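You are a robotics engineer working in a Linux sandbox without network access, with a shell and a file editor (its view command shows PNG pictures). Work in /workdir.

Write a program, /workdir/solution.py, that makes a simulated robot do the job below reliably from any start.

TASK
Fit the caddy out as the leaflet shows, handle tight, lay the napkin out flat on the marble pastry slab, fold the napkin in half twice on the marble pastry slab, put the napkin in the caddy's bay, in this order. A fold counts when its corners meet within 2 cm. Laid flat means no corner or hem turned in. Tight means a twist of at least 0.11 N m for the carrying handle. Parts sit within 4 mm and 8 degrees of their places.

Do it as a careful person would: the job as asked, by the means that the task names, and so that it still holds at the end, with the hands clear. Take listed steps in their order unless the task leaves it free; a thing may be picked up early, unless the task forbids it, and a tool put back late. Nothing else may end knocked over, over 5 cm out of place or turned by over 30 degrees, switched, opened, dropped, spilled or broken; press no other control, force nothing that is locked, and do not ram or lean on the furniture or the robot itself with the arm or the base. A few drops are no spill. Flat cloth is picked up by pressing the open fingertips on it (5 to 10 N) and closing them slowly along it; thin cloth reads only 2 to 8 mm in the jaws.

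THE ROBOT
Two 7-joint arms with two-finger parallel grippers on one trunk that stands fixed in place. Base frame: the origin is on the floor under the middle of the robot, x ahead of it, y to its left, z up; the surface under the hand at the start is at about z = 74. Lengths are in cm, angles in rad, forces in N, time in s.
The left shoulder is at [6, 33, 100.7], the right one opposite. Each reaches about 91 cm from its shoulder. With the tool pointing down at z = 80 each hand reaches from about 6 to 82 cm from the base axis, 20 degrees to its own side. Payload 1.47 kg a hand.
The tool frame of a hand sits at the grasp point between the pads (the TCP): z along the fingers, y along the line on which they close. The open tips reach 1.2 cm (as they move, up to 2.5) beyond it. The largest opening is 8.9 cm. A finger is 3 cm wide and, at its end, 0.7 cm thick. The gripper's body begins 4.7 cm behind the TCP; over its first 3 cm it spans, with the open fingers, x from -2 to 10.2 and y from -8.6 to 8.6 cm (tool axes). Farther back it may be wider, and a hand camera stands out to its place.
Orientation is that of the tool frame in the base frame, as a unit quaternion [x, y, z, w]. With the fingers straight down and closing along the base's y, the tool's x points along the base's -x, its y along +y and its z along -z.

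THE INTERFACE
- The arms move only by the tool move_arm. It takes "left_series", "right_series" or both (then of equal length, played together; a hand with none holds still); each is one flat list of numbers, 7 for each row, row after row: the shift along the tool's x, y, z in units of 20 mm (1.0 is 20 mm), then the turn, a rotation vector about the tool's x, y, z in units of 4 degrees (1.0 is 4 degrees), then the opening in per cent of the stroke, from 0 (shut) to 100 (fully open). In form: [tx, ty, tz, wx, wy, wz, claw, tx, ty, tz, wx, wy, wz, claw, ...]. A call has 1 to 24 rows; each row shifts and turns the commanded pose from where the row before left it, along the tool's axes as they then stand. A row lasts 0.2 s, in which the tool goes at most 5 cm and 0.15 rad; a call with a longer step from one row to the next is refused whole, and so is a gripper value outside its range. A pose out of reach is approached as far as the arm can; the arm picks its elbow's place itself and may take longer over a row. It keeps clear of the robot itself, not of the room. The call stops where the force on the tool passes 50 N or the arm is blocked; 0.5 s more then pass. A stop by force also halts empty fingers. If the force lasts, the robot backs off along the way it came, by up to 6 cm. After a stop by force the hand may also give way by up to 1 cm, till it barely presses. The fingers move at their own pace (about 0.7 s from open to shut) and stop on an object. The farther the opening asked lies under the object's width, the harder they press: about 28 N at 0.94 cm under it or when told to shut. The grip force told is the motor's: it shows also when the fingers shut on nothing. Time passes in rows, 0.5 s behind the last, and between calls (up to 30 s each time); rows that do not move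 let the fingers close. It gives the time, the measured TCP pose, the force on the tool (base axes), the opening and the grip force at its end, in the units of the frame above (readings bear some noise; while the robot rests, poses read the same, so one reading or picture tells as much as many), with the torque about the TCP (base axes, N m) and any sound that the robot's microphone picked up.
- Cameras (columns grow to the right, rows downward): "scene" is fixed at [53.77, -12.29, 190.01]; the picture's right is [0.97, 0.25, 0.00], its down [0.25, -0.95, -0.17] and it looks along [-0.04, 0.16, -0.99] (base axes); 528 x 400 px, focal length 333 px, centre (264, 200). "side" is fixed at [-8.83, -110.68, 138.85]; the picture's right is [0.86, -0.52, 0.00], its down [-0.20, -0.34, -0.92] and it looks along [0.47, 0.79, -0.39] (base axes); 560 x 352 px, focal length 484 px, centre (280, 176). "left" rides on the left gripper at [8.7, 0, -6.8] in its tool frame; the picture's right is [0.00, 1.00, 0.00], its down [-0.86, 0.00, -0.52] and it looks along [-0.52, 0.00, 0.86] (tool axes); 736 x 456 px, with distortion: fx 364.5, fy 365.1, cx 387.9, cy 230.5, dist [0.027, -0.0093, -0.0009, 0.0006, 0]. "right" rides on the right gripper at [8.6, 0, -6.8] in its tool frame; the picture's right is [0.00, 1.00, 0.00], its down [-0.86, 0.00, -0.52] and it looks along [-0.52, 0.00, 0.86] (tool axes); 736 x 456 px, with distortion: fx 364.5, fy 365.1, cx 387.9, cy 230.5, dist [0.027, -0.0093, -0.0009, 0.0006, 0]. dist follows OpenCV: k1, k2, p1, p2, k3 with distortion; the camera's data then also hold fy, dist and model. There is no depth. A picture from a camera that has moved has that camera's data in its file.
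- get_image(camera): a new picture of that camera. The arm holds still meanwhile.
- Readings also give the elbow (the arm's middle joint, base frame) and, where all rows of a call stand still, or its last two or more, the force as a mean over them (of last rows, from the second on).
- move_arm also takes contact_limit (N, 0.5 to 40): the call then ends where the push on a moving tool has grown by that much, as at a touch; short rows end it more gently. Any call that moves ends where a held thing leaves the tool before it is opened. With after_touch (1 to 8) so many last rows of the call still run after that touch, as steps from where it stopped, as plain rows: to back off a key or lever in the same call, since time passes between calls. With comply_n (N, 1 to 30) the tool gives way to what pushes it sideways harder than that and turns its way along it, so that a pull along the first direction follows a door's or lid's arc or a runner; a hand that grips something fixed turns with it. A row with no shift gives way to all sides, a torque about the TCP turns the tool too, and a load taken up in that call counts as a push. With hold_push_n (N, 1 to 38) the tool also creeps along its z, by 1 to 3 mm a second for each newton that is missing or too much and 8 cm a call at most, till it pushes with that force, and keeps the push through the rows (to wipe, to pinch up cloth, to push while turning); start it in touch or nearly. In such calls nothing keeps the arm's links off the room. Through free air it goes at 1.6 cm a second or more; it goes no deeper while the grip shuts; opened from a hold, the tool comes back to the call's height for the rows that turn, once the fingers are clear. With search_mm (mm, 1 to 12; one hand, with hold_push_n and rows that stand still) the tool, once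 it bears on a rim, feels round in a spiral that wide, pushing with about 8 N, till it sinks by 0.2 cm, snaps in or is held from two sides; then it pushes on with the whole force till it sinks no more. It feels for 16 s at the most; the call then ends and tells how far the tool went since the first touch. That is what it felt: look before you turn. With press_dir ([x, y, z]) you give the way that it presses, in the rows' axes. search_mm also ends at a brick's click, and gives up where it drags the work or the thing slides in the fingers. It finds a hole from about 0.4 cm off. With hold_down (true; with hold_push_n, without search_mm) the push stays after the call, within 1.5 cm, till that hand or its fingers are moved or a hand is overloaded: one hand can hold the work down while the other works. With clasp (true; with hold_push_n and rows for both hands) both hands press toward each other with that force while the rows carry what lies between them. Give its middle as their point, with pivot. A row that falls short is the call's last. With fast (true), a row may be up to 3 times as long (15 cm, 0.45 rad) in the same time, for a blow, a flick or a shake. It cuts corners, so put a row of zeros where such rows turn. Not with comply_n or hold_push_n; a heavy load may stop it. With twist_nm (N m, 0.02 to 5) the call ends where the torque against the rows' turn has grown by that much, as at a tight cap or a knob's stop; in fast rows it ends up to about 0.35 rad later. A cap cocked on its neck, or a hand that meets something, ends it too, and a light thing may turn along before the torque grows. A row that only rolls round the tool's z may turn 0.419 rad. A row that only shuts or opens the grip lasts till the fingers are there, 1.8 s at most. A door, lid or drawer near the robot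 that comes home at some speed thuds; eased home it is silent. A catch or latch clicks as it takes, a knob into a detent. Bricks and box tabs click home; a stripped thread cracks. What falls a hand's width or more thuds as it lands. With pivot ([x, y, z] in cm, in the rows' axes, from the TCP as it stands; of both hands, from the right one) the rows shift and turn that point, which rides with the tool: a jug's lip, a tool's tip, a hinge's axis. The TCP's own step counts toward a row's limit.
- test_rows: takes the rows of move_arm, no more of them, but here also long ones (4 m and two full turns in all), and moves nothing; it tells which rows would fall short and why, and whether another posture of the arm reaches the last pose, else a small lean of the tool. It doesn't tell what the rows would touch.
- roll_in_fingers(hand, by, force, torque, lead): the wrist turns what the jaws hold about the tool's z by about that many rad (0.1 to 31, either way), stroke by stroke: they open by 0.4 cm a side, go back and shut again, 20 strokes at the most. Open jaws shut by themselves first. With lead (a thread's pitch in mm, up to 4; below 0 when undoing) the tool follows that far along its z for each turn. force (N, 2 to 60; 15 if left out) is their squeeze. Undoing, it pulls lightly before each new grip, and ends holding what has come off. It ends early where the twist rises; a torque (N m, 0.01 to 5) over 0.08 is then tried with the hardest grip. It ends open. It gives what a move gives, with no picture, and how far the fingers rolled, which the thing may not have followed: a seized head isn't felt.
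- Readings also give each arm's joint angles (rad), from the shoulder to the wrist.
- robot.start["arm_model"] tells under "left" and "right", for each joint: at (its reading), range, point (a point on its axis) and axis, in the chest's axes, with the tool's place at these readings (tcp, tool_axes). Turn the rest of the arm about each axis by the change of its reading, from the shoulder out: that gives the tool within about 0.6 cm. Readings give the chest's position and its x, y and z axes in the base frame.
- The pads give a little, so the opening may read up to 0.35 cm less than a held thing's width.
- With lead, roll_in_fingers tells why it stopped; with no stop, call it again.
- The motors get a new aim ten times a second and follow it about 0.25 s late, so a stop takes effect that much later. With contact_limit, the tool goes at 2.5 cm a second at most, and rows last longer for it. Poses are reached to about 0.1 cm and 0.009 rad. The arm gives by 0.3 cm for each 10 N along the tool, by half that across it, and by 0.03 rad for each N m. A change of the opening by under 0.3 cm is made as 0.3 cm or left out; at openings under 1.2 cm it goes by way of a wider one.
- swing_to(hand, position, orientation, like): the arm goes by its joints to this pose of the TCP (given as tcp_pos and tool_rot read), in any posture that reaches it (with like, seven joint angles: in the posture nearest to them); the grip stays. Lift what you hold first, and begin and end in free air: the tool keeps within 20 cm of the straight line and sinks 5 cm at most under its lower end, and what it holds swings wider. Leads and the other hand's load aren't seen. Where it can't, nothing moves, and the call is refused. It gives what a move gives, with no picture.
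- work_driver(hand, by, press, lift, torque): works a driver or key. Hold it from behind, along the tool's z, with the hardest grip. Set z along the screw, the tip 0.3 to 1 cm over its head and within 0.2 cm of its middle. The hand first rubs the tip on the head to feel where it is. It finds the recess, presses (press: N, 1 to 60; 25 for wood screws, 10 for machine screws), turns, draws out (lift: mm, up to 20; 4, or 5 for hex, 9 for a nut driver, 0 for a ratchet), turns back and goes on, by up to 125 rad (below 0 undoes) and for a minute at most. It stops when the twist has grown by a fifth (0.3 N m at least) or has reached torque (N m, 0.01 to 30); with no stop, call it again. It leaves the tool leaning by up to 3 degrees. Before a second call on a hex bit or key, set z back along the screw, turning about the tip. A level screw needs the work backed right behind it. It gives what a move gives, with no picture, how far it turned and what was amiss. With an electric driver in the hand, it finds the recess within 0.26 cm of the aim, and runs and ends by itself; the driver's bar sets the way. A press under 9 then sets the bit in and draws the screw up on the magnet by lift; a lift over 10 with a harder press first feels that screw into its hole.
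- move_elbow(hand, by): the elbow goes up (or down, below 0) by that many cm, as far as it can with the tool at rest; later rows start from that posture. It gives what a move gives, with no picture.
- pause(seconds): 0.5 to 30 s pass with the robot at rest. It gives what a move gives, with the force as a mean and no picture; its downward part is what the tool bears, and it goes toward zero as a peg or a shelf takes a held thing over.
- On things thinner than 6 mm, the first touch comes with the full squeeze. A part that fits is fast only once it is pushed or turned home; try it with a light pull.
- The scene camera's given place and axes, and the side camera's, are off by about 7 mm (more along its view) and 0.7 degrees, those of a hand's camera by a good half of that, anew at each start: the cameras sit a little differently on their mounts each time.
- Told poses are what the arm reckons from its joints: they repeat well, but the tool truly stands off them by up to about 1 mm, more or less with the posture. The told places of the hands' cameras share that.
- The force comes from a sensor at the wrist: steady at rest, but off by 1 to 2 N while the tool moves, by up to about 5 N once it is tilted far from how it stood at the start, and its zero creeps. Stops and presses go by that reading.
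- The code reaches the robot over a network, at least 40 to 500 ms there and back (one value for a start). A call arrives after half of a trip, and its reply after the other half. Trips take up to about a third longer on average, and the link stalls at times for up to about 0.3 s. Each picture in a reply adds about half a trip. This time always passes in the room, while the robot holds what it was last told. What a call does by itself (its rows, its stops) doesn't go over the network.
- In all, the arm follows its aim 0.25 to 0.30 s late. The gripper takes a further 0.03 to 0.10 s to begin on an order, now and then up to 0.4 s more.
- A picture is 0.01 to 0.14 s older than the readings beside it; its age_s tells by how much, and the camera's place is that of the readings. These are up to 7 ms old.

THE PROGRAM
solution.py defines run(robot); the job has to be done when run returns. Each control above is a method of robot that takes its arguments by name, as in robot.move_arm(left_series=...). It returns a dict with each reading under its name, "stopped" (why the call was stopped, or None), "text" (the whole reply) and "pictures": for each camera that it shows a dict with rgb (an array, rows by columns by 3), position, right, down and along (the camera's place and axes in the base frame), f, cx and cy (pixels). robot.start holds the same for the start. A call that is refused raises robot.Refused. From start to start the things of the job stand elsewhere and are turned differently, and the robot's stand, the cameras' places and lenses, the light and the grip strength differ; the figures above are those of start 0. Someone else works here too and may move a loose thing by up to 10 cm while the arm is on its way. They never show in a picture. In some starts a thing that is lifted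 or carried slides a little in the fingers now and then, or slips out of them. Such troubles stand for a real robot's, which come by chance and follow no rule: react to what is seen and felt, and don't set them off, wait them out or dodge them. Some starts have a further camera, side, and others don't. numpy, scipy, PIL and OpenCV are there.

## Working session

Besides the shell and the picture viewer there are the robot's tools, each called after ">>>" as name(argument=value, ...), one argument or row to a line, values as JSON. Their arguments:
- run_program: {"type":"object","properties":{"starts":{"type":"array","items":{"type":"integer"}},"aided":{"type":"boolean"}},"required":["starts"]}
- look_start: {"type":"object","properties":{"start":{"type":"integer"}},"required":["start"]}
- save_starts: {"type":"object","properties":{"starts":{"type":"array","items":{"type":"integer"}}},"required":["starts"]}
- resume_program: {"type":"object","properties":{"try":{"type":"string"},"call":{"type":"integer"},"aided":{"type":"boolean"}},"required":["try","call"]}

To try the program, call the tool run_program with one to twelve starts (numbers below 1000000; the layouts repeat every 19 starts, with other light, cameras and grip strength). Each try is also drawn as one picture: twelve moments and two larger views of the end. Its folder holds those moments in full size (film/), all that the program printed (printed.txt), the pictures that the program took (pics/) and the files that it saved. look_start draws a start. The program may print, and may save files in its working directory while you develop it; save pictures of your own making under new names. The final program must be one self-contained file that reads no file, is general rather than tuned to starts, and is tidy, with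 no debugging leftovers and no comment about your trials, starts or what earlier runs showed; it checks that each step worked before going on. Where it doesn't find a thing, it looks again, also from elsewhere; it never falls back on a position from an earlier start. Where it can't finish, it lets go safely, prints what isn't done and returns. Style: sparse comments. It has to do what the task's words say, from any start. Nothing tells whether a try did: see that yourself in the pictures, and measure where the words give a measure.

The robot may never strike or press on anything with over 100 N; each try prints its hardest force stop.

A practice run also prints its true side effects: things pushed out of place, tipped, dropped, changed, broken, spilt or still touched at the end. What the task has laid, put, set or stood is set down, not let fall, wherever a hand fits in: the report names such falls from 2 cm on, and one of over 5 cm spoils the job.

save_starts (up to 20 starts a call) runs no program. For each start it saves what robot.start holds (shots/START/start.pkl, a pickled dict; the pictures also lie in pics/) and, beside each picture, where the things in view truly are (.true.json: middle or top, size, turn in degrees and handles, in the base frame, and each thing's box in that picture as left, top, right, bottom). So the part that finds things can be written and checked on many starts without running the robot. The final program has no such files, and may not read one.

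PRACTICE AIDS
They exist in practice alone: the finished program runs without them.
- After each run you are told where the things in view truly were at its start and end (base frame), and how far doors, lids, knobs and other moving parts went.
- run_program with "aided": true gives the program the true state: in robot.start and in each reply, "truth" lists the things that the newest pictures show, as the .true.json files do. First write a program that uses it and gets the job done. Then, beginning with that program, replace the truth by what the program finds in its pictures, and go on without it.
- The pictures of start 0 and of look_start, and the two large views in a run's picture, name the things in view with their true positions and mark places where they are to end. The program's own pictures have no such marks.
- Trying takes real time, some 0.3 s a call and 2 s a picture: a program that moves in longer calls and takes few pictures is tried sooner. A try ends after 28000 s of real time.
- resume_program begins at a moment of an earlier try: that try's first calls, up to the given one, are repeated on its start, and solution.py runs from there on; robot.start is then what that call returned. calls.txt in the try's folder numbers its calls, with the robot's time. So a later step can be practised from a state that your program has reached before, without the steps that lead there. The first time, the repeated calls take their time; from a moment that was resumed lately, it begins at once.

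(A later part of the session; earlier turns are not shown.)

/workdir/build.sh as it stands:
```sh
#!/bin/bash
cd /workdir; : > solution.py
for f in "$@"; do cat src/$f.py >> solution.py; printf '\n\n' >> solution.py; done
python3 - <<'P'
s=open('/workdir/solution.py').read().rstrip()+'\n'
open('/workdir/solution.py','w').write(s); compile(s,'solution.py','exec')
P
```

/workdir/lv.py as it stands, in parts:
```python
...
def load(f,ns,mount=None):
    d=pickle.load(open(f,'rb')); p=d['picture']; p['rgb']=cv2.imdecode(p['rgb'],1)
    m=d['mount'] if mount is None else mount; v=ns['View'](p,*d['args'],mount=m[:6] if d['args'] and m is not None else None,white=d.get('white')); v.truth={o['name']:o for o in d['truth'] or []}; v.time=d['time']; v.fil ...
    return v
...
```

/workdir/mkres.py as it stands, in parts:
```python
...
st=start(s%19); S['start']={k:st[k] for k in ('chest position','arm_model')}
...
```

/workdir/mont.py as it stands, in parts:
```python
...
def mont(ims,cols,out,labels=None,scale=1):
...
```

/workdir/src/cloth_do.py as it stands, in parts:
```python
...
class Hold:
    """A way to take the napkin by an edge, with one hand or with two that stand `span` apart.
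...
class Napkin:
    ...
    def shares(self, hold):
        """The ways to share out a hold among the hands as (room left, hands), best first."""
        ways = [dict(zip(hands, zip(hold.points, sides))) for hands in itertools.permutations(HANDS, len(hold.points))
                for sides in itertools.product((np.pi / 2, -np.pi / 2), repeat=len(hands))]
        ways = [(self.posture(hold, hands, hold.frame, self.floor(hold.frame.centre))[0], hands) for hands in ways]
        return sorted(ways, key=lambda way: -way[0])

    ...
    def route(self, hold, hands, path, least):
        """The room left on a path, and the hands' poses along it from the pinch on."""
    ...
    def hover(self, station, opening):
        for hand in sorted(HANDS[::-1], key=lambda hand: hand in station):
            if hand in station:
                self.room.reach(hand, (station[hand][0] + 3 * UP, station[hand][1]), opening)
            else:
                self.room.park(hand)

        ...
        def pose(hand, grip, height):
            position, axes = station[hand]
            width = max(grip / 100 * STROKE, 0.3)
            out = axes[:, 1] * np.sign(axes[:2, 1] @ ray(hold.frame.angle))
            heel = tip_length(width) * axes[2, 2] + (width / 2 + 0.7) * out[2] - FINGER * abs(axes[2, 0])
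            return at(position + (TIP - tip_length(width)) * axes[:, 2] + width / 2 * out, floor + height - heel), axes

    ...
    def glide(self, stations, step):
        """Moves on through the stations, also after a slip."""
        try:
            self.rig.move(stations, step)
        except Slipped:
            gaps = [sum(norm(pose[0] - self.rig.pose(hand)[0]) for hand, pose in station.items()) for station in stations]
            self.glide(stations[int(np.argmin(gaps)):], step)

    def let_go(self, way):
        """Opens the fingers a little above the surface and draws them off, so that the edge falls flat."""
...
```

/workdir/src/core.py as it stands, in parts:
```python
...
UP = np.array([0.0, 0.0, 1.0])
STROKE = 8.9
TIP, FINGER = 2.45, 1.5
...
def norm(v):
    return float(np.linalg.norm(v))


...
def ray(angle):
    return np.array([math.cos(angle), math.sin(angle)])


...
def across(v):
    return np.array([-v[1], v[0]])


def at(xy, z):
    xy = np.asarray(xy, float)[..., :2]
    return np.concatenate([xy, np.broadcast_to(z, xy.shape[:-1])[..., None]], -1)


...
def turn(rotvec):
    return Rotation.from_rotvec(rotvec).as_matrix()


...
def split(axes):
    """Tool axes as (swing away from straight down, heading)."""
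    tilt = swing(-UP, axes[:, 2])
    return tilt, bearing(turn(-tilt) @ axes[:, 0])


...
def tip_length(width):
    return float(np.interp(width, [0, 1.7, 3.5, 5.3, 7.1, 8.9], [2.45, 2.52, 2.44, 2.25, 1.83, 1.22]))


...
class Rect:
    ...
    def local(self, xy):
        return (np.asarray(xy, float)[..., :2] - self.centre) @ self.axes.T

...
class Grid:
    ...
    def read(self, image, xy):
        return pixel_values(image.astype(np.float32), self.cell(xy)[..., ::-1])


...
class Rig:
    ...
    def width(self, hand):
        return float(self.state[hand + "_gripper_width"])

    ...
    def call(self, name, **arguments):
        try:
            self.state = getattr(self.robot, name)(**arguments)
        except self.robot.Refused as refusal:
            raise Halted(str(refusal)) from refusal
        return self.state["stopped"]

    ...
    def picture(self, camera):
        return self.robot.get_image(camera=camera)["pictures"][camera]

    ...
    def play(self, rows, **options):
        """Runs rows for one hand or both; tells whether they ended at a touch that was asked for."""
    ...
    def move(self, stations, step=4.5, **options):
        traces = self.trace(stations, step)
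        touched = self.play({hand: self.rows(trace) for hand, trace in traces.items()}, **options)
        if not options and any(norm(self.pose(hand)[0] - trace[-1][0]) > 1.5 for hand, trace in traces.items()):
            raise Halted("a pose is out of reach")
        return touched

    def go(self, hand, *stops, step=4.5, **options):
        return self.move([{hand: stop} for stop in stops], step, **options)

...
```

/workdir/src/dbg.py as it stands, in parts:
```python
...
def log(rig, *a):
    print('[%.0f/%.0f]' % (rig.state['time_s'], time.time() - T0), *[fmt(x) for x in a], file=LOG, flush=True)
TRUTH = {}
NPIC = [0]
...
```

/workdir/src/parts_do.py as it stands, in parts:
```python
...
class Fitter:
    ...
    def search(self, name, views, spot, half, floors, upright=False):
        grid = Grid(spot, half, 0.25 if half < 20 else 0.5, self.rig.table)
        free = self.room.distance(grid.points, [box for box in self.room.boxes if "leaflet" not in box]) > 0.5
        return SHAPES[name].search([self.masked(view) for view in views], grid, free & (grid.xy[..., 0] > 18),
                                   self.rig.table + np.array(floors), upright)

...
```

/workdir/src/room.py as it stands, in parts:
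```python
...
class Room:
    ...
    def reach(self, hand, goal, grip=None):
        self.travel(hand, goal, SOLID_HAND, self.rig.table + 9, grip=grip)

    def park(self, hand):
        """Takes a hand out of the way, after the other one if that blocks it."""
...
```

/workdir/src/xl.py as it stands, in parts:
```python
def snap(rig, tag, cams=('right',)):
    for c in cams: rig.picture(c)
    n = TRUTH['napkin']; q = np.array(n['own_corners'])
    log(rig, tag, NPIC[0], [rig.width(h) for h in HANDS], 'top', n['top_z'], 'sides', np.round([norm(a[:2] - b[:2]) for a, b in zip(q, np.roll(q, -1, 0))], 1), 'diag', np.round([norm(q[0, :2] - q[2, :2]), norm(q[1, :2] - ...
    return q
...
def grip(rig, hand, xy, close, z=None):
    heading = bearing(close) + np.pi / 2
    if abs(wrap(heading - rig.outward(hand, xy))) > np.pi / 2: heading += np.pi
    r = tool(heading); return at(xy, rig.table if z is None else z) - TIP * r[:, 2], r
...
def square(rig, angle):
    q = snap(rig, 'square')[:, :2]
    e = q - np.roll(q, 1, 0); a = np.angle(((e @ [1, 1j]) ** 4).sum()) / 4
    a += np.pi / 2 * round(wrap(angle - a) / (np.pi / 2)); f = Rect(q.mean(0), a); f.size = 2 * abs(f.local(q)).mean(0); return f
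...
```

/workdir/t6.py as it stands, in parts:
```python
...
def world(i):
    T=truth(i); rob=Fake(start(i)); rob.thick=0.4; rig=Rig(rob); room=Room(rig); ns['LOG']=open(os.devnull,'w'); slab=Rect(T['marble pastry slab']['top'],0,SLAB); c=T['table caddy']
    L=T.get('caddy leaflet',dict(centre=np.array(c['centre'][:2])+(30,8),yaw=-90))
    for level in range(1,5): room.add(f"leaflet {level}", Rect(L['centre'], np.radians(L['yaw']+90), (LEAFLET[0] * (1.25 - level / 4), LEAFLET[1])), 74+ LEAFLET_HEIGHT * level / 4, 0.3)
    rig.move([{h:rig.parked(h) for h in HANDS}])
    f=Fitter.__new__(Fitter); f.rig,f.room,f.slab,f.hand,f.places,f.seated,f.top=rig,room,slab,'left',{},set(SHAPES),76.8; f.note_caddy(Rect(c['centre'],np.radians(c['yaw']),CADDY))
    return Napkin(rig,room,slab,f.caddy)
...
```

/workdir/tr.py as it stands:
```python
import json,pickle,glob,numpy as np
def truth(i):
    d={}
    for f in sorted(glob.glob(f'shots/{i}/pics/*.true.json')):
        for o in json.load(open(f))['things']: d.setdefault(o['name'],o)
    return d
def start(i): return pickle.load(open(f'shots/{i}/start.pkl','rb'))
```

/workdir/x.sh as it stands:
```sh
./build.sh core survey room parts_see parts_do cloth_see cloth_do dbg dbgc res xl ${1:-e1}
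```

```bash
cd /workdir && cat > /tmp/st.py <<'E'
import glob,re,ast,collections
S=collections.defaultdict(lambda:[0,0])
for d in glob.glob('runs/044_start*'):
    L=open(d+'/log.txt').read().split('\n')
    for i,l in enumerate(L):
        m=re.search(r"LAY (\w+) \[(\S+), (\S+)\] (\S+) (\S+) sense (\S+) (\[.*?\]) to .* lean (\[.*?\]) ",l)
        if not m: continue
        w=next((x for x in L[i+1:i+5] if 'widths' in x or 'LOOK' in x),'')
        if 'widths' not in w: continue
        w=ast.literal_eval(w.split('widths')[1].strip())
        for h,le,x in zip(ast.literal_eval(m[7]),ast.literal_eval(m[8]),w):
            k='hem' if m[1] in('hem','part') else m[1]
            for key in ((k,h),(k,'lean',min(round(le/0.12),3)),(k,'ang',round(float(m[4])/90)%4),(k,d[-2:])):
                S[key][0]+=x>0.06; S[key][1]+=1
for k in sorted(S,key=str):
    if k[0] in('hem','fold'): print(k,S[k],end='; ')
E
python /tmp/st.py; head -c 1800 runs/044_start67/calls.txt; python - <<'E'
import pickle
s=pickle.load(open('/workdir/shots/0/start.pkl','rb')); print([k for k in s if k!='pictures'])
E
```

```text
('fold', '57') [4, 6]; ('fold', '60') [2, 2]; ('fold', '61') [4, 5]; ('fold', '67') [4, 5]; ('fold', '72') [2, 2]; ('fold', 'ang', 0) [12, 16]; ('fold', 'ang', 2) [2, 2]; ('fold', 'ang', 3) [2, 2]; ('fold', 'lean', 0) [12, 15]; ('fold', 'lean', 1) [3, 4]; ('fold', 'lean', 3) [1, 1]; ('fold', 'left') [6, 9]; ('fold', 'right') [10, 11]; ('hem', '57') [18, 22]; ('hem', '58') [18, 22]; ('hem', '59') [21, 28]; ('hem', '60') [8, 10]; ('hem', '61') [10, 14]; ('hem', '64') [16, 18]; ('hem', '66') [26, 28]; ('hem', '67') [13, 16]; ('hem', '68') [18, 22]; ('hem', '69') [14, 22]; ('hem', '71') [13, 20]; ('hem', '72') [12, 12]; ('hem', 'ang', 0) [35, 54]; ('hem', 'ang', 1) [18, 20]; ('hem', 'ang',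 2) [113, 136]; ('hem', 'ang', 3) [21, 24]; ('hem', 'lean', 0) [122, 162]; ('hem', 'lean', 1) [35, 39]; ('hem', 'lean', 2) [17, 19]; ('hem', 'lean', 3) [13, 14]; ('hem', 'left') [91, 117]; ('hem', 'right') [96, 117]; 1 5.2 s move_arm
2 6.3 s pause
3 6.4 s get_image
4 7.6 s pause
5 7.7 s get_image
6 7.9 s get_image
7 9.9 s move_arm
8 11.0 s pause
9 11.1 s get_image
10 12.2 s pause
11 12.3 s get_image
12 15.0 s move_arm
13 19.7 s move_arm
14 20.8 s pause
15 20.9 s get_image
16 22.1 s move_arm
17 23.1 s pause
18 23.2 s get_image
19 28.3 s move_arm
20 30.1 s move_arm
21 31.2 s pause
22 31.4 s get_image
23 32.5 s move_arm
24 33.6 s pause
25 33.7 s get_image
26 35.3 s move_arm
27 38.3 s move_arm
28 39.4 s pause
29 42.8 s move_arm
30 46.5 s move_arm
31 47.6 s pause
32 47.7 s get_image
33 49.6 s test_rows
34 49.8 s test_rows
35 49.9 s test_rows
36 57.0 s move_arm
37 58.7 s move_arm
38 60.1 s move_arm
39 63.7 s move_arm
40 65.3 s move_arm
41 68.6 s move_arm
42 70.2 s pause
43 74.4 s move_arm
44 75.2 s move_arm
45 76.7 s move_arm
46 78.0 s move_arm
47 81.2 s move_arm
48 82.3 s pause
49 82.4 s get_image
50 83.2 s test_rows
51 83.6 s test_rows
52 88.9 s move_arm
53 90.6 s move_arm
54 92.0 s move_arm
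55 94.8 s move_arm
56 96.3 s move_arm
57 99.3 s move_arm
58 100.9 s pause
59 105.1 s move_arm
60 105.9 s move_arm
61 107.3 s move_arm
62 108.7 s move_arm
63 112.5 s move_arm
64 113.6 s pause
65 113.7 s get_image
66 115.0 s test_rows
67 115.7 s test_rows
68 120.2 s move_arm
69 125.2 s move_arm
70 127.6 s move_arm
71 129.1 s move_arm
72 137.3 s move_arm
73 139.5 s move_arm
74 144.2 s move_arm
75 145.8 s pause
76 148.8 s move_arm
77 149.7 s move_arm
78 151.1 s move_arm
79 152.3 s move_arm
80 156.2 s move_arm
81 158.8 s move_arm
82 159.9 s pause
83 160.0 s get_image
84 161.7 s test_rows
85 166.5 s move_arm
86 171.1 s move_arm
87 172.8 s move_arm
88 174.2 s move_arm
89 182.7 s move_arm
90 183.5 s move_arm
91 184.4 s move_arm
92 186.2 s move_arm
93 187.4 s move_arm
94 191.7 s move_arm
95 196.1 s move_arm
['stopped', 'text', 'time_s', 'left_tcp_pos', 'left_tool_rot', 'left_ft_force', 'left_wrist_torque', 'left_gripper_width', 'left_grip_force', 'left_joint angles', 'left_elbow', 'right_tcp_pos', 'right_tool_rot', 'right_ft_force', 'right_wrist_torque', 'right_gripper_width', 'right_grip_force', 'right_joint angles', 'right_elbow', 'chest position', 'chest axes', 'arm_model']
```

```bash
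cd /workdir && cat mkres.py && python mkres.py 013 57 && cat >> src/xl.py <<'E'
def wrench(rig, hand):
    return np.array([rig.force(hand), rig.state[hand + '_wrist_torque']], float)
def share(rig, hand, out, rest):
    force, torque = wrench(rig, hand) - rest
    torque = 100 * torque - np.cross(TIP * rig.pose(hand)[1][:, 2], force)
    return torque @ np.cross(at(out, 0), UP) / (max(force[2], 2) * (rig.width(hand) / 2 + 0.35)), force[2], -rig.pose(hand)[1][2, 1] * np.sign(rig.pose(hand)[1][:2, 1] @ out)
def tilt_row(rig, hand, out, angle, grip, shift=0.0, sink=0.0):
    sign = np.sign(rig.pose(hand)[1][:2, 1] @ out)
    return [0, sign * (shift + TIP * angle) / 2, sink / 2, sign * np.degrees(angle) / 4, 0, 0, grip]
E
cat > src/e1.py <<'E'
import os
def main(rig, nap):
    v = int.from_bytes(os.urandom(1), 'big')
    log(rig, 'variant', v, time.time())
    for ang in ((0, np.pi) if v % 2 else (np.pi, 0)):
        f = square(rig, ang); out = ray(f.angle); edge = f.world((f.size[0] / 2, 0))
        hold = Hold('hem', edge, out, 1.0, 24, 1, 0.0, 45)
        hands = nap.shares(hold)[0][1]; score, st = nap.route(hold, hands, [], -9); st = st[0]
        log(rig, 'lean', [norm(split(r)[0]) for _, r in st.values()])
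        nap.hover(st, 45)
        rig.move([{h: (p + 0.5 * UP, r) for h, (p, r) in st.items()}]); rig.call('pause', seconds=0.5)
        rest = {h: wrench(rig, h) for h in st}
        log(rig, 'rest', str(rest).replace('\n', ''), [round(share(rig, h, out, rest[h])[2], 4) for h in st])
        total = 0
        for d in (0, -0.01, 0.01, 0.006, 0.006, 0.006, 0.006, 0.01, -0.01, -0.012):
            total += d
            rig.play({h: [tilt_row(rig, h, out, d, 45)] + [[0] * 6 + [45]] * (3 if total or d else 5) for h in st}, hold_push_n=7)
            log(rig, 'tilt %.3f' % total, ['%.2f %.1fN %.4f' % share(rig, h, out, rest[h]) for h in st], [rig.pose(h)[0][2] for h in st])
        print(rig.state['text'][:1500], file=LOG, flush=True)
        rig.move([{h: (p + 3 * UP, r) for h, (p, r) in st.items()}])
    log(rig, 'end', time.time())
E
./x.sh e1
```

```text
import sys,pickle,glob,re,base64,numpy as np
from tr import *
run,s=sys.argv[1],int(sys.argv[2]); d=f'runs/{run}_start{s}'
S=dict(mount={},white={}); T=dict(truth(s%19))
for f in sorted(glob.glob(f'runs/*_start{s}/log.txt')):
    if m:=re.search(r'leaf \[\[(\S+), (\S+)\], (\S+)\]',open(f).read()): T['caddy leaflet']=dict(centre=[float(m[1]),float(m[2]),87.3],yaw=float(m[3])-90)
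for f in sorted(glob.glob(f'runs/*_start{s}/view_00[1-9]*.pkl')):
    v=pickle.load(open(f,'rb')); cam=f.split('_')[-1][:-4]
    if v['mount'] is not None: S['mount'][cam]=list(map(float,v['mount']))[:6]
    if v['white'] is not None: S['white'][cam]=list(map(float,v['white']))
for f in sorted(glob.glob(d+'/view_*.pkl')):
    v=pickle.load(open(f,'rb')); cam=f.split('_')[-1][:-4]
    if v['mount'] is not None: S['mount'][cam]=list(map(float,v['mount']))
    if v['white'] is not None: S['white'][cam]=list(map(float,v['white']))
    S['table']=float(v['table'])
    for o in v['truth'] or []: T[o['name']]=o
S['truth']={k:{a:b for a,b in o.items() if a in('centre','top','yaw')} for k,o in T.items()}
st=start(s%19); S['start']={k:st[k] for k in ('chest position','arm_model')}
open('src/res.py','w').write('STATE = '+repr(S)+'''
def setup(robot):
    for k, v in STATE['start'].items(): robot.start.setdefault(k, v)
    rig = Rig(robot); room = Room(rig); T = STATE['truth']
    rig.mount = {k: np.array(v) for k, v in STATE['mount'].items()}; rig.white = {k: np.array(v) for k, v in STATE['white'].items()}; rig.table = STATE['table']
    slab = Rect(T['marble pastry slab']['top'], 0, SLAB); L = T['caddy leaflet']; c = T['table caddy']
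    for level in range(1, 5): room.add(f"leaflet {level}", Rect(L['centre'], np.radians(L['yaw'] + 90), (LEAFLET[0] * (1.25 - level / 4), LEAFLET[1])), 74 + LEAFLET_HEIGHT * level / 4, 0.3)
    f = Fitter.__new__(Fitter); f.rig, f.room, f.slab, f.hand, f.places, f.seated, f.top = rig, room, slab, 'left', {}, set(SHAPES), rig.table + CADDY_TOP
    f.note_caddy(Rect(c['centre'], np.radians(c['yaw']), CADDY))
    for name, shape in SHAPES.items():
        o = T.get({'handle': 'carrying handle', 'lid': 'mustard pot lid'}.get(name, name))
        if o: room.add('loose ' + name, Rect(o['centre'], 0), o['centre'][2] + shape.height / 2, shape.radius)
    return rig, room, slab, f
''')
print(S['mount'],S['table'])
{'right': [0.2564309644541883, -0.06558710085740241, 0.3661531568534772, -0.007938833684099096, -0.003221157110301029, -0.0038185978762039293]} 74.04192222222223
```

>>> resume_program(
  try="013_start57",
  call=178,
  aided=true,
)

```text
start 57: the program ran to its end; ended at 556 s after 34 calls; force stops 0; side effects: none; picture: runs/052_start57/film.png
truly, at the start (base frame, cm): table caddy middle [49.7, 17.4, 75.9], turned -173.0 degrees; salt shaker middle [47.1, 45.4, 78.3], turned 26.0 degrees; pepper shaker middle [29.7, 27.0, 78.3], turned -6.0 degrees; toothpick holder middle [54.3, 36.6, 78.1], turned -55.0 degrees; mustard pot middle [40.3, 42.1, 77.1], turned 21.0 degrees; mustard pot lid middle [48.0, 36.5, 76.3], turned -90.0 degrees; carrying handle middle [54.0, 42.7, 81.1], turned -90.0 degrees; napkin middle [59.7, -26.4, 75.8], its own corners [[60.0, -35.2, 74.1], [51.9, -27.5, 74.2], [65.6, -15.0, 74.1], [74.9, -27.7, 74.1]], 31% lying open; marble pastry slab top [49.5, -19.5, 74.0], turned 90.0 degrees; caddy's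 bay top [49.3, 20.3, 75.6], turned -173.0 degrees; small maple board middle [43.5, 25.5, 74.5], turned -90.0 degrees; handle block middle [54.0, 42.7, 75.8], turned -90.0 degrees; caddy leaflet middle [80.1, 14.1, 87.3], turned -89.0 degrees
truly, at the end (base frame, cm): table caddy middle [49.7, 17.4, 75.9], turned -173.0 degrees; salt shaker middle [47.1, 45.4, 78.3], turned 26.0 degrees; pepper shaker middle [29.7, 27.0, 78.3], turned -6.0 degrees; toothpick holder middle [54.3, 36.6, 78.1], turned -55.0 degrees; mustard pot middle [40.3, 42.1, 77.1], turned 21.0 degrees; mustard pot lid middle [48.0, 36.5, 76.3], turned -90.0 degrees; carrying handle middle [54.0, 42.7, 81.1], turned -90.0 degrees; napkin middle [47.5, -20.0, 74.1], its own corners [[63.8, -36.7, 74.1], [31.0, -36.1, 74.1], [31.1, -3.2, 74.1], [63.1, -4.1, 75.2]], 98% lying open; marble pastry slab top [49.5, -19.5, 74.0], turned 90.0 degrees; caddy's bay top [49.4, 20.3, 75.6], turned -173.0 degrees; caddy leaflet middle [80.1, 14.1, 87.3], turned -89.0 degrees; small maple board middle [43.5, 25.5, 74.5], turned -90.0 degrees
```

>>> resume_program(
  try="013_start57",
  call=178,
  aided=true,
)

```text
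start 57: the program ran to its end; ended at 556 s after 34 calls; force stops 0; side effects: none; picture: runs/053_start57/film.png
truly, at the start (base frame, cm): table caddy middle [49.7, 17.4, 75.9], turned -173.0 degrees; salt shaker middle [47.1, 45.4, 78.3], turned 26.0 degrees; pepper shaker middle [29.7, 27.0, 78.3], turned -6.0 degrees; toothpick holder middle [54.3, 36.6, 78.1], turned -55.0 degrees; mustard pot middle [40.3, 42.1, 77.1], turned 21.0 degrees; mustard pot lid middle [48.0, 36.5, 76.3], turned -90.0 degrees; carrying handle middle [54.0, 42.7, 81.1], turned -90.0 degrees; napkin middle [59.7, -26.4, 75.8], its own corners [[60.0, -35.2, 74.1], [51.9, -27.5, 74.2], [65.6, -15.0, 74.1], [74.9, -27.7, 74.1]], 31% lying open; marble pastry slab top [49.5, -19.5, 74.0], turned 90.0 degrees; caddy's bay top [49.3, 20.3, 75.6], turned -173.0 degrees; small maple board middle [43.5, 25.5, 74.5], turned -90.0 degrees; handle block middle [54.0, 42.7, 75.8], turned -90.0 degrees; caddy leaflet middle [80.1, 14.1, 87.3], turned -89.0 degrees
truly, at the end (base frame, cm): table caddy middle [49.7, 17.4, 75.9], turned -173.0 degrees; salt shaker middle [47.1, 45.4, 78.3], turned 26.0 degrees; pepper shaker middle [29.7, 27.0, 78.3], turned -6.0 degrees; toothpick holder middle [54.3, 36.6, 78.1], turned -55.0 degrees; mustard pot middle [40.3, 42.1, 77.1], turned 21.0 degrees; mustard pot lid middle [48.0, 36.5, 76.3], turned -90.0 degrees; carrying handle middle [54.0, 42.7, 81.1], turned -90.0 degrees; napkin middle [47.5, -20.0, 74.1], its own corners [[63.8, -36.7, 74.1], [31.0, -36.1, 74.1], [31.0, -3.2, 74.1], [63.1, -4.1, 75.2]], 98% lying open; marble pastry slab top [49.5, -19.5, 74.0], turned 90.0 degrees; caddy's bay top [49.4, 20.3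, 75.6], turned -173.0 degrees; small maple board middle [43.5, 25.5, 74.5], turned -90.0 degrees
```

```bash
cd /workdir; cut -c1-330 runs/052_start57/log.txt | grep -v "^$" | head -52; grep -E "variant|end" runs/053_start57/log.txt
```

```text
[491/1] variant 22 1798308484.99
[491/3] square 1 [8.88, 8.88] top 75.4 sides [32.6, 33.0, 32.0, 32.6] diag [46.9, 45.2] z [0.1, 0.1, 0.1, 1.2]
[491/3] lean [0.0, 0.0]
[503/16] rest {'right': array([[ 0.23, -0.1 , -0.15],       [ 0.02,  0.02,  0.  ]]), 'left': array([[ 0.66, -0.23, -0.99],       [ 0.05,  0.07, -0.01]])} [0.0, -0.0]
[505/21] tilt 0.000 ['-0.37 4.9N 0.0099', '-1.03 5.6N 0.0071'] [76.47, 76.4]
[506/25] tilt -0.010 ['-1.01 6.6N 0.0014', '-0.81 8.1N -0.0000'] [76.48, 76.41]
[508/29] tilt 0.000 ['0.02 6.9N 0.0099', '-0.19 8.1N 0.0071'] [76.48, 76.4]
[510/33] tilt 0.006 ['0.29 7.6N 0.0156', '-0.54 8.1N 0.0085'] [76.48, 76.39]
[511/38] tilt 0.012 ['0.50 7.2N 0.0198', '0.50 8.2N 0.0156'] [76.47, 76.4]
[513/42] tilt 0.018 ['0.27 8.0N 0.0240', '0.17 7.4N 0.0184'] [76.46, 76.43]
[514/47] tilt 0.024 ['0.18 7.0N 0.0283', '0.33 8.3N 0.0255'] [76.46, 76.43]
[516/53] tilt 0.034 ['1.38 7.3N 0.0354', '0.61 8.7N 0.0325'] [76.46, 76.4]
[518/57] tilt 0.024 ['0.36 7.4N 0.0297', '0.35 8.2N 0.0269'] [76.47, 76.42]
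[519/63] tilt 0.012 ['-0.11 7.0N 0.0198', '-0.25 7.7N 0.0198'] [76.48, 76.42]
time_s: 519.2
left_tcp_pos: [32.36, -8.04, 76.42]
left_tool_rot: [-0.706, 0.708, -0.007, 0.007]
left_ft_force: [0.5, 0.2, 6.0]
left_mean force: [0.28, 0.73, 6.7]
left_wrist_torque: [0.08, 0.03, -0.03]
left_gripper_width: 4.04
left_grip_force: 0.2
left_joint angles: [0.583, 0.429, 0.417, 2.175, -0.34, 0.585, -0.325]
left_elbow: [18.71, 22.1, 125.3]
right_tcp_pos: [32.22, -31.84, 76.48]
right_tool_rot: [-0.704, 0.71, -0.008, 0.006]
right_ft_force: [-0.8, 0.9, 7.5]
right_mean force: [-0.22, 0.94, 6.81]
right_wrist_torque: [0.09, 0.01, 0.03]
right_gripper_width: 4.04
right_grip_force: 1.4
right_joint angles: [0.126, -0.208, -0.101, 2.997, -0.072, 0.333, 1.676]
right_elbow: [5.1, -33.61, 130.41]
left joints allow a turn about the tool's z of: [3.142, -4.363]
right joints allow a turn about the tool's z of: [1.745, -5.411]
chest position: [-0.03, 0.01, 100.68]
chest axes: [[1.0, 0.0, 0.0002], [0.0, 1.0, -0.0001], [-0.0002, 0.0001, 1.0]]
[520/66] square 2 [4.04, 3.96] top 75.4 sides [32.7, 32.9, 32.0, 32.6] diag [46.8, 45.3] z [0.1, 0.1, 0.1, 1.2]
[520/66] lean [0.0, 0.0]
[538/89] rest {'left': array([[ 0.44, -0.32, -1.06],       [ 0.  ,  0.08, -0.01]]), 'right': array([[ 0.14, -0.11,  0.05],       [ 0.01,  0.02,  0.  ]])} [0.01, -0.0]
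[540/94] tilt 0.000 ['-1.88 4.9N 0.0057', '-1.93 5.1N -0.0014'] [76.45, 76.53]
[541/99] tilt -0.010 ['-1.03 8.8N -0.0042', '-1.14 6.9N -0.0085'] [76.47, 76.54]
[543/104] tilt 0.000 ['-1.02 8.0N 0.0057', '-1.45 7.1N 0.0014'] [76.45, 76.52]
[545/109] tilt 0.006 ['-1.28 8.0N 0.0113', '-1.45 6.9N 0.0028'] [76.43, 76.52]
[546/113] tilt 0.012 ['-1.01 7.8N 0.0127', '-1.59 6.9N 0.0127'] [76.43, 76.49]
[548/118] tilt 0.018 ['-0.73 7.7N 0.0212', '-1.59 6.9N 0.0141'] [76.42, 76.49]
[549/122] tilt 0.024 ['0.02 8.2N 0.0226', '-0.38 7.3N 0.0212'] [76.42, 76.45]
[551/126] tilt 0.034 ['0.13 7.9N 0.0240', '0.12 6.5N 0.0240'] [76.42, 76.45]
[552/130] tilt 0.024 ['0.25 7.9N 0.0240', '-0.24 7.4N 0.0212'] [76.42, 76.45]
[554/134] tilt 0.012 ['-1.19 8.4N 0.0156', '-1.22 7.1N 0.0113'] [76.42, 76.46]
time_s: 554.1
left_tcp_pos: [62.59, -8.26, 76.42]
[491/1] variant 7 1798308672.8
[556/121] end 1798308792.52
```

```bash
cd /workdir && cat >> src/xl.py <<'E'
def sweep_rows(rig, hand, out, grips, thick, drag):
    w = np.array(grips) / 100 * STROKE; tilt = np.minimum(thick / (w + 0.7), 0.9 * thick ** 0.75)
    return [tilt_row(rig, hand, out, t1 - t0, g, (1 - drag) * (b - a) / 2, tip_length(a) - tip_length(b)) for a, b, t0, t1, g in zip(w, w[1:], tilt, tilt[1:], grips[1:])]
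def nip2(nap, hand, edge, out, bite, drag, thick=0.11, gap=0.9, shots=(1.3,)):
    rig = nap.rig; w0 = bite + gap; o = 100 * w0 / STROKE
    mid = edge + (w0 / 2 - bite) * out
    p, r = grip(rig, hand, mid, out); r = turn(thick / (w0 + 0.7) * at(across(out), 0)) @ r; p = at(mid, rig.table) - tip_length(w0) * r[:, 2]
    nap.room.reach(hand, (p + 2 * UP, r), o) if norm(rig.pose(hand)[0] - p) > 14 or norm(rig.pose(hand)[1] - r) > 0.3 else rig.go(hand, (p + 3 * UP, r, o))
    rig.go(hand, (p + 0.1 * UP, r), step=1.0)
    rig.play({hand: [[0] * 6 + [o]] * 4}, hold_push_n=7)
    t0 = share(rig, hand, out, np.zeros((2, 3)))[2]
    ws = [w0, *shots, 0]
    for a, b in zip(ws, ws[1:]):
        grips = list(100 / STROKE * np.linspace(a, b, math.ceil((a - b) / 0.4) + 1)) + [100 / STROKE * b] * (1 + (b == 0))
        with suppress(Slipped): rig.play({hand: sweep_rows(rig, hand, out, grips, thick, drag)}, hold_push_n=7)
        if b: rig.picture(hand)
    w1 = rig.width(hand); p1, r1 = rig.pose(hand)
    nap.glide([{hand: (p1 + 2 * UP, r1)}], 2); rig.picture(hand)
    log(rig, 'nip2', NPIC[0], 'bite', bite, 'drag', drag, 'tilt %.3f' % t0, w1, rig.width(hand))
    nap.let_go(out * 0.5)
E
cat > src/e1.py <<'E'
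def main(rig, nap):
    nap.room.park('left')
    for ang in (np.pi, -np.pi / 2):
        for bite, drag, y in ((1.8, 0, -12), (2.4, 0, -4), (3.0, 0, 4), (3.6, 0, 12)) if ang == np.pi else ((2.4, 1, -11), (1.8, 1, -4), (2.4, 0, 3), (3.0, 1, 10)):
            f = square(rig, ang) if y < -10 else f
            q = f.local(np.array(TRUTH['napkin']['own_corners'])); q = q[q[:, 0] > 0]; q = q[np.argsort(q[:, 1])]
            nip2(nap, 'right', f.world((np.interp(y, q[:, 1], q[:, 0]), y)), ray(f.angle), bite, drag)
            snap(rig, 'after')
E
./x.sh e1; cat vm.py; for d in runs/044_start*; do grep -A1 -E "LAY (hem|part)" $d/log.txt | grep widths; done | sed 's/.*widths//' | tr -d '[],' | tr ' ' '\n' | grep . | sort -n | uniq -c | tr '\n' ';' | tr -s ' '
```

```text
"""python vm.py RUN cols scale [ids] : montage of a run's pictures"""
import sys; from lv import *
ns=lib('core'); d=glob.glob('runs/%s*'%sys.argv[1])[0]; ims=[];L=[]
for f in sorted(glob.glob(d+'/view*')):
    n=int(f.split('view_')[1][:3])
    if len(sys.argv)>4 and str(n) not in sys.argv[4:]: continue
    v=load(f,ns); ims.append(v.rgb[:,:,::-1].copy()); L.append(f.split('view_')[1][:-4])
mont(ims,int(sys.argv[2]),'/tmp/a.png',L,float(sys.argv[3]))
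 46 0.0; 1 0.07; 2 0.08; 1 0.11; 9 0.15; 26 0.16; 15 0.17; 21 0.19; 29 0.2; 16 0.21; 1 0.23; 2 0.24; 2 0.25; 2 0.45; 1 0.46; 1 0.48; 1 0.49; 4 0.51; 1 0.52; 1 0.55; 3 0.56; 1 0.57; 1 0.59; 1 0.6; 4 0.61; 2 0.64; 2 0.65; 1 0.66; 1 0.67; 4 0.68; 1 0.69; 1 0.71; 5 0.72; 2 0.73; 5 0.76; 1 0.77; 6 0.8; 3 0.81; 1 0.83; 1 1.0; 1 1.13; 1 1.2;
```

>>> resume_program(
  try="013_start57",
  call=178,
  aided=true,
)

```text
start 57: the program ran to its end; ended at 615 s after 99 calls; force stops 0; side effects: none; picture: runs/054_start57/film.png
truly, at the start (base frame, cm): table caddy middle [49.7, 17.4, 75.9], turned -173.0 degrees; salt shaker middle [47.1, 45.4, 78.3], turned 26.0 degrees; pepper shaker middle [29.7, 27.0, 78.3], turned -6.0 degrees; toothpick holder middle [54.3, 36.6, 78.1], turned -55.0 degrees; mustard pot middle [40.3, 42.1, 77.1], turned 21.0 degrees; mustard pot lid middle [48.0, 36.5, 76.3], turned -90.0 degrees; carrying handle middle [54.0, 42.7, 81.1], turned -90.0 degrees; napkin middle [59.7, -26.4, 75.8], its own corners [[60.0, -35.2, 74.1], [51.9, -27.5, 74.2], [65.6, -15.0, 74.1], [74.9, -27.7, 74.1]], 31% lying open; marble pastry slab top [49.5, -19.5, 74.0], turned 90.0 degrees; caddy's bay top [49.3, 20.3, 75.6], turned -173.0 degrees; small maple board middle [43.5, 25.5, 74.5], turned -90.0 degrees; handle block middle [54.0, 42.7, 75.8], turned -90.0 degrees; caddy leaflet middle [80.1, 14.1, 87.3], turned -89.0 degrees
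truly, at the end (base frame, cm): table caddy middle [49.7, 17.4, 75.9], turned -173.0 degrees; salt shaker middle [47.1, 45.4, 78.3], turned 26.0 degrees; pepper shaker middle [29.7, 27.0, 78.3], turned -6.0 degrees; toothpick holder middle [54.3, 36.6, 78.1], turned -55.0 degrees; mustard pot middle [40.3, 42.1, 77.1], turned 21.0 degrees; mustard pot lid middle [48.0, 36.5, 76.3], turned -90.0 degrees; carrying handle middle [54.0, 42.7, 81.1], turned -90.0 degrees; napkin middle [45.9, -23.2, 74.2], its own corners [[60.6, -40.4, 74.1], [31.6, -39.5, 74.1], [29.6, -6.5, 74.1], [62.0, -8.1, 75.2]], 94% lying open; marble pastry slab top [49.5, -19.5, 74.0], turned 90.0 degrees; caddy's bay top [49.4, 20.3, 75.6], turned -173.0 degrees; handle block middle [54.0, 42.7, 75.8], turned -90.0 degrees; small maple board middle [43.5, 25.5, 74.5], turned -90.0 degrees
```

```bash
cd /workdir; grep -E "nip2|after|!|Error|line" runs/054_start57/log.txt | cut -c1-150; cat vc.py; cat > vj.py <<'E'
"""python vj.py RUN[_startN] cols ids... : crops round the fingertips"""
import sys; from lv import *
ns=lib('core'); d=glob.glob('runs/%s*'%sys.argv[1])[0]; ims=[];L=[]
for n in map(int,sys.argv[3:]):
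    v=load(glob.glob(d+'/view_%03d_*'%n)[0],ns); ims.append(v.rgb[150:400,248:528,::-1].copy()); L.append(str(n))
mont(ims,int(sys.argv[2]),'/tmp/a.png',L,float(os.environ.get('S',0.8)))
E
python vj.py 054 8 2 5 8 11 15 18 21 24 3 6 9 12 16 19 22 25 4 7 10 13 17 20 23 26
```

```text
[503/33] nip2 3 bite 1.8 drag 0 tilt 0.035 0.08 0.08
[507/41] after 4 [8.88, 2.2] top 75.2 sides [32.8, 32.4, 31.9, 32.6] diag [46.4, 45.3] z [0.1, 0.1, 0.1, 1.2]
[517/72] nip2 6 bite 2.4 drag 0 tilt 0.027 0.2 0.2
[522/83] after 7 [8.88, 2.2] top 75.6 sides [32.9, 30.6, 32.5, 32.5] diag [46.0, 44.8] z [0.1, 0.1, 0.1, 1.2]
[531/107]   ! stopped in row 6 (right hand): the held thing left the tool; the commanded pose is now the measured one
[532/112] nip2 9 bite 3.0 drag 0 tilt 0.023 0.0 0.0
[536/117] after 10 [8.88, 2.2] top 75.4 sides [32.7, 30.9, 32.5, 32.5] diag [46.1, 44.8] z [0.1, 0.1, 0.1, 1.2]
[548/154] nip2 12 bite 3.6 drag 0 tilt 0.018 0.2 0.2
[553/172] after 13 [8.88, 2.2] top 75.4 sides [32.6, 31.0, 32.5, 32.5] diag [46.3, 44.7] z [0.1, 0.1, 0.1, 1.2]
[566/221] nip2 16 bite 2.4 drag 1 tilt 0.028 0.16 0.16
[570/233] after 17 [8.88, 2.16] top 75.2 sides [31.7, 32.7, 32.4, 32.7] diag [46.4, 45.2] z [0.1, 0.1, 0.1, 1.2]
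[580/265]   ! stopped in row 1 (right hand): the held thing left the tool; the commanded pose is now the measured one
[581/268] nip2 19 bite 1.8 drag 1 tilt 0.036 0.0 0.0
[585/276] after 20 [8.88, 2.2] top 75.2 sides [32.1, 32.9, 32.4, 32.7] diag [46.6, 45.4] z [0.1, 0.1, 0.1, 1.2]
[595/304] nip2 22 bite 2.4 drag 0 tilt 0.028 0.56 0.16
[600/313] after 23 [8.88, 2.16] top 76.3 sides [28.2, 33.1, 32.3, 32.5] diag [45.2, 44.0] z [0.1, 0.1, 0.1, 1.2]
[610/337] nip2 25 bite 3.0 drag 1 tilt 0.024 0.2 0.16
[615/344] after 26 [8.88, 2.16] top 75.7 sides [29.0, 33.1, 32.4, 32.3] diag [45.9, 43.7] z [0.1, 0.1, 0.1, 1.2]
"""python vc.py RUN cols scale x0 x1 y0 y1 [ids] : cropped montage"""
import sys; from lv import *
ns=lib('core'); d=glob.glob('runs/%s*'%sys.argv[1])[0]; ims=[];L=[]
x0,x1,y0,y1=map(int,sys.argv[4:8])
for f in sorted(glob.glob(d+'/view*')):
    n=int(f.split('view_')[1][:3])
    if len(sys.argv)>8 and str(n) not in sys.argv[8:]: continue
    v=load(f,ns); ims.append(v.rgb[y0:y1,x0:x1,::-1].copy()); L.append(f.split('view_')[1][:-4])
mont(ims,int(sys.argv[2]),'/tmp/a.png',L,float(sys.argv[3]))
```

View /tmp/a.png

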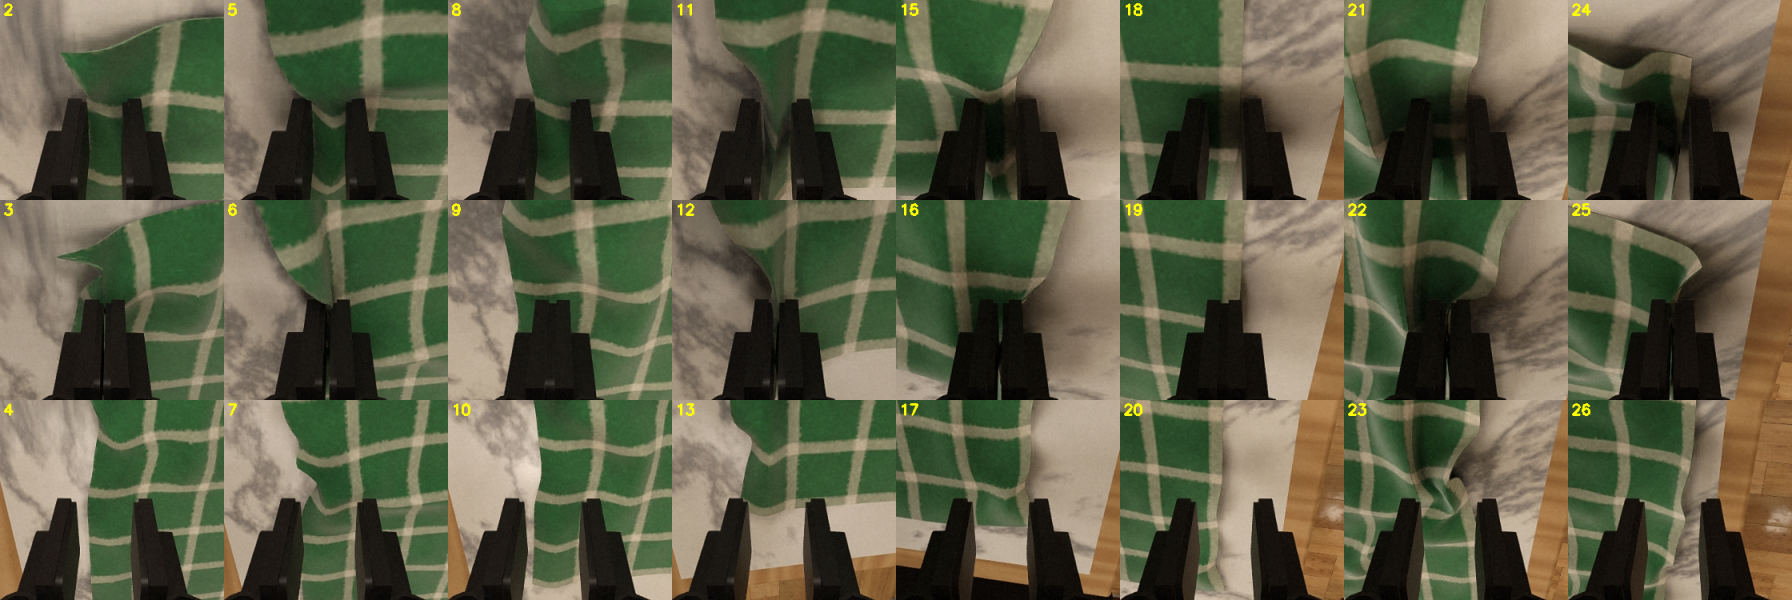

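```bash
cd /workdir
for s in 58 68 69 72; do echo == $s; grep -B4 HALT runs/044_start$s/log.txt | grep -E "LAY|  !|HALT" | cut -c1-260 | head -5; done; grep -h "  ! " runs/044_start*/log.txt | sed 's/^\[[0-9/]*\] *//; s/[0-9.]\+/N/g' | cut -c1-120 | sort | uniq -c | sort -rn | head
```

```text
== 58
[99/249] LAY part [47.51, -16.56] 109 13.31 sense -1 ['left', 'right'] to [-12.15, -18.0] -90 lean [0.36, 0.24] [0.42, 0.24] best [12, 'part'] cpu 2.72 tests [1, 1, 1]
[114/269]   ! left hand out of reach, approached as far as the arm can: row 7 (row 7: the arm would meet the other arm; short by 2.5 cm and 0.122 rad)
[114/269] HALT a pose is out of reach
[124/300] LAY part [47.63, -16.79] 109 13.43 sense -1 ['left', 'right'] to [-12.09, -18.0] -90 lean [0.36, 0.24] [0.42, 0.24] best [13, 'part'] cpu 1.88 tests [1, 1, 1]
[138/318]   ! left hand out of reach, approached as far as the arm can: row 7 (row 7: the arm would meet the other arm; short by 2.9 cm and 0.14 rad)
== 68
[353/1072] LAY hem [42.56, -38.78] -96 27.57 sense 1 ['right', 'left'] to [-20.0, -4.51] -180 lean [0.0, 0.36] [0.0, 0.0] best [24, 'hem'] cpu 2.9 tests [1, 1, 1]
[365/1084]   ! left hand out of reach, approached as far as the arm can: row 20 (row 20: the arm would meet the other arm; short by 2.8 cm and 0.017 rad)
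[365/1084] HALT a pose is out of reach
[374/1108] LAY hem [42.6, -38.54] -96 27.65 sense 1 ['right', 'left'] to [-4.49, -11.0] -90 lean [0.0, 0.36] [0.0, 0.36] best [24, 'hem'] cpu 4.39 tests [1, 'left row 12 (row 12:  the other arm; short by 6.6 ', 1]
[386/1124]   ! left hand out of reach, approached as far as the arm can: row 20 (row 20: the arm would meet the other arm; short by 3.4 cm and 0.017 rad)
== 69
[521/1513] LAY hem [41.15, -27.42] -89 28.6 sense -1 ['right', 'left'] to [20.0, 1.53] 0 lean [0.12, 0.0] [0.0, 0.0] best [33, 'hem'] cpu 1.57 tests ['left row 13, 14 (row 13:  the other arm; short by ', 'left row 12, 13 (row 12:  the other arm; short by ', 'l
[532/1525]   ! left hand out of reach, approached as far as the arm can: row 15 (row 15: the arm would meet the other arm; short by 2.5 cm and 0.017 rad)
[532/1525] HALT a pose is out of reach
== 72
[512/1401] LAY fold [67.56, -25.18] -1 27.51 sense -1 ['left', 'right'] to [-19.75, -0.21] 179 lean [0.36, 0.03] [0.12, 0.0] best [3, 'fold'] cpu 0.11 tests [1]
[522/1414]   ! left hand out of reach, approached as far as the arm can: row 18 (row 18: the arm is stretched; short by 3.0 cm and 0.0 rad)
[522/1414] HALT a pose is out of reach
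[532/1428] LAY fold [67.46, -25.16] -1 27.31 sense -1 ['left', 'right'] to [-19.65, -0.2] 179 lean [0.36, 0.03] [0.0, 0.0] best [3, 'fold'] cpu 0.11 tests [1]
[541/1442]   ! left hand out of reach, approached as far as the arm can: row 19 (row 19: the arm is stretched; short by 1.9 cm and 0.0 rad)
     14 ! stopped in row N (left hand): the held thing left the tool; the commanded pose is now the measured one
     13 ! stopped in row N (right hand): the held thing left the tool; the commanded pose is now the measured one
      6 ! left hand out of reach, approached as far as the arm can: row N (row N: the arm would meet the other arm; short by N c
      3 ! left hand out of reach, approached as far as the arm can: row N (row N: the arm is stretched; short by N cm and N rad)
      2 ! right hand out of reach, approached as far as the arm can: row N (row N: the arm would meet the robot's body; short by
```

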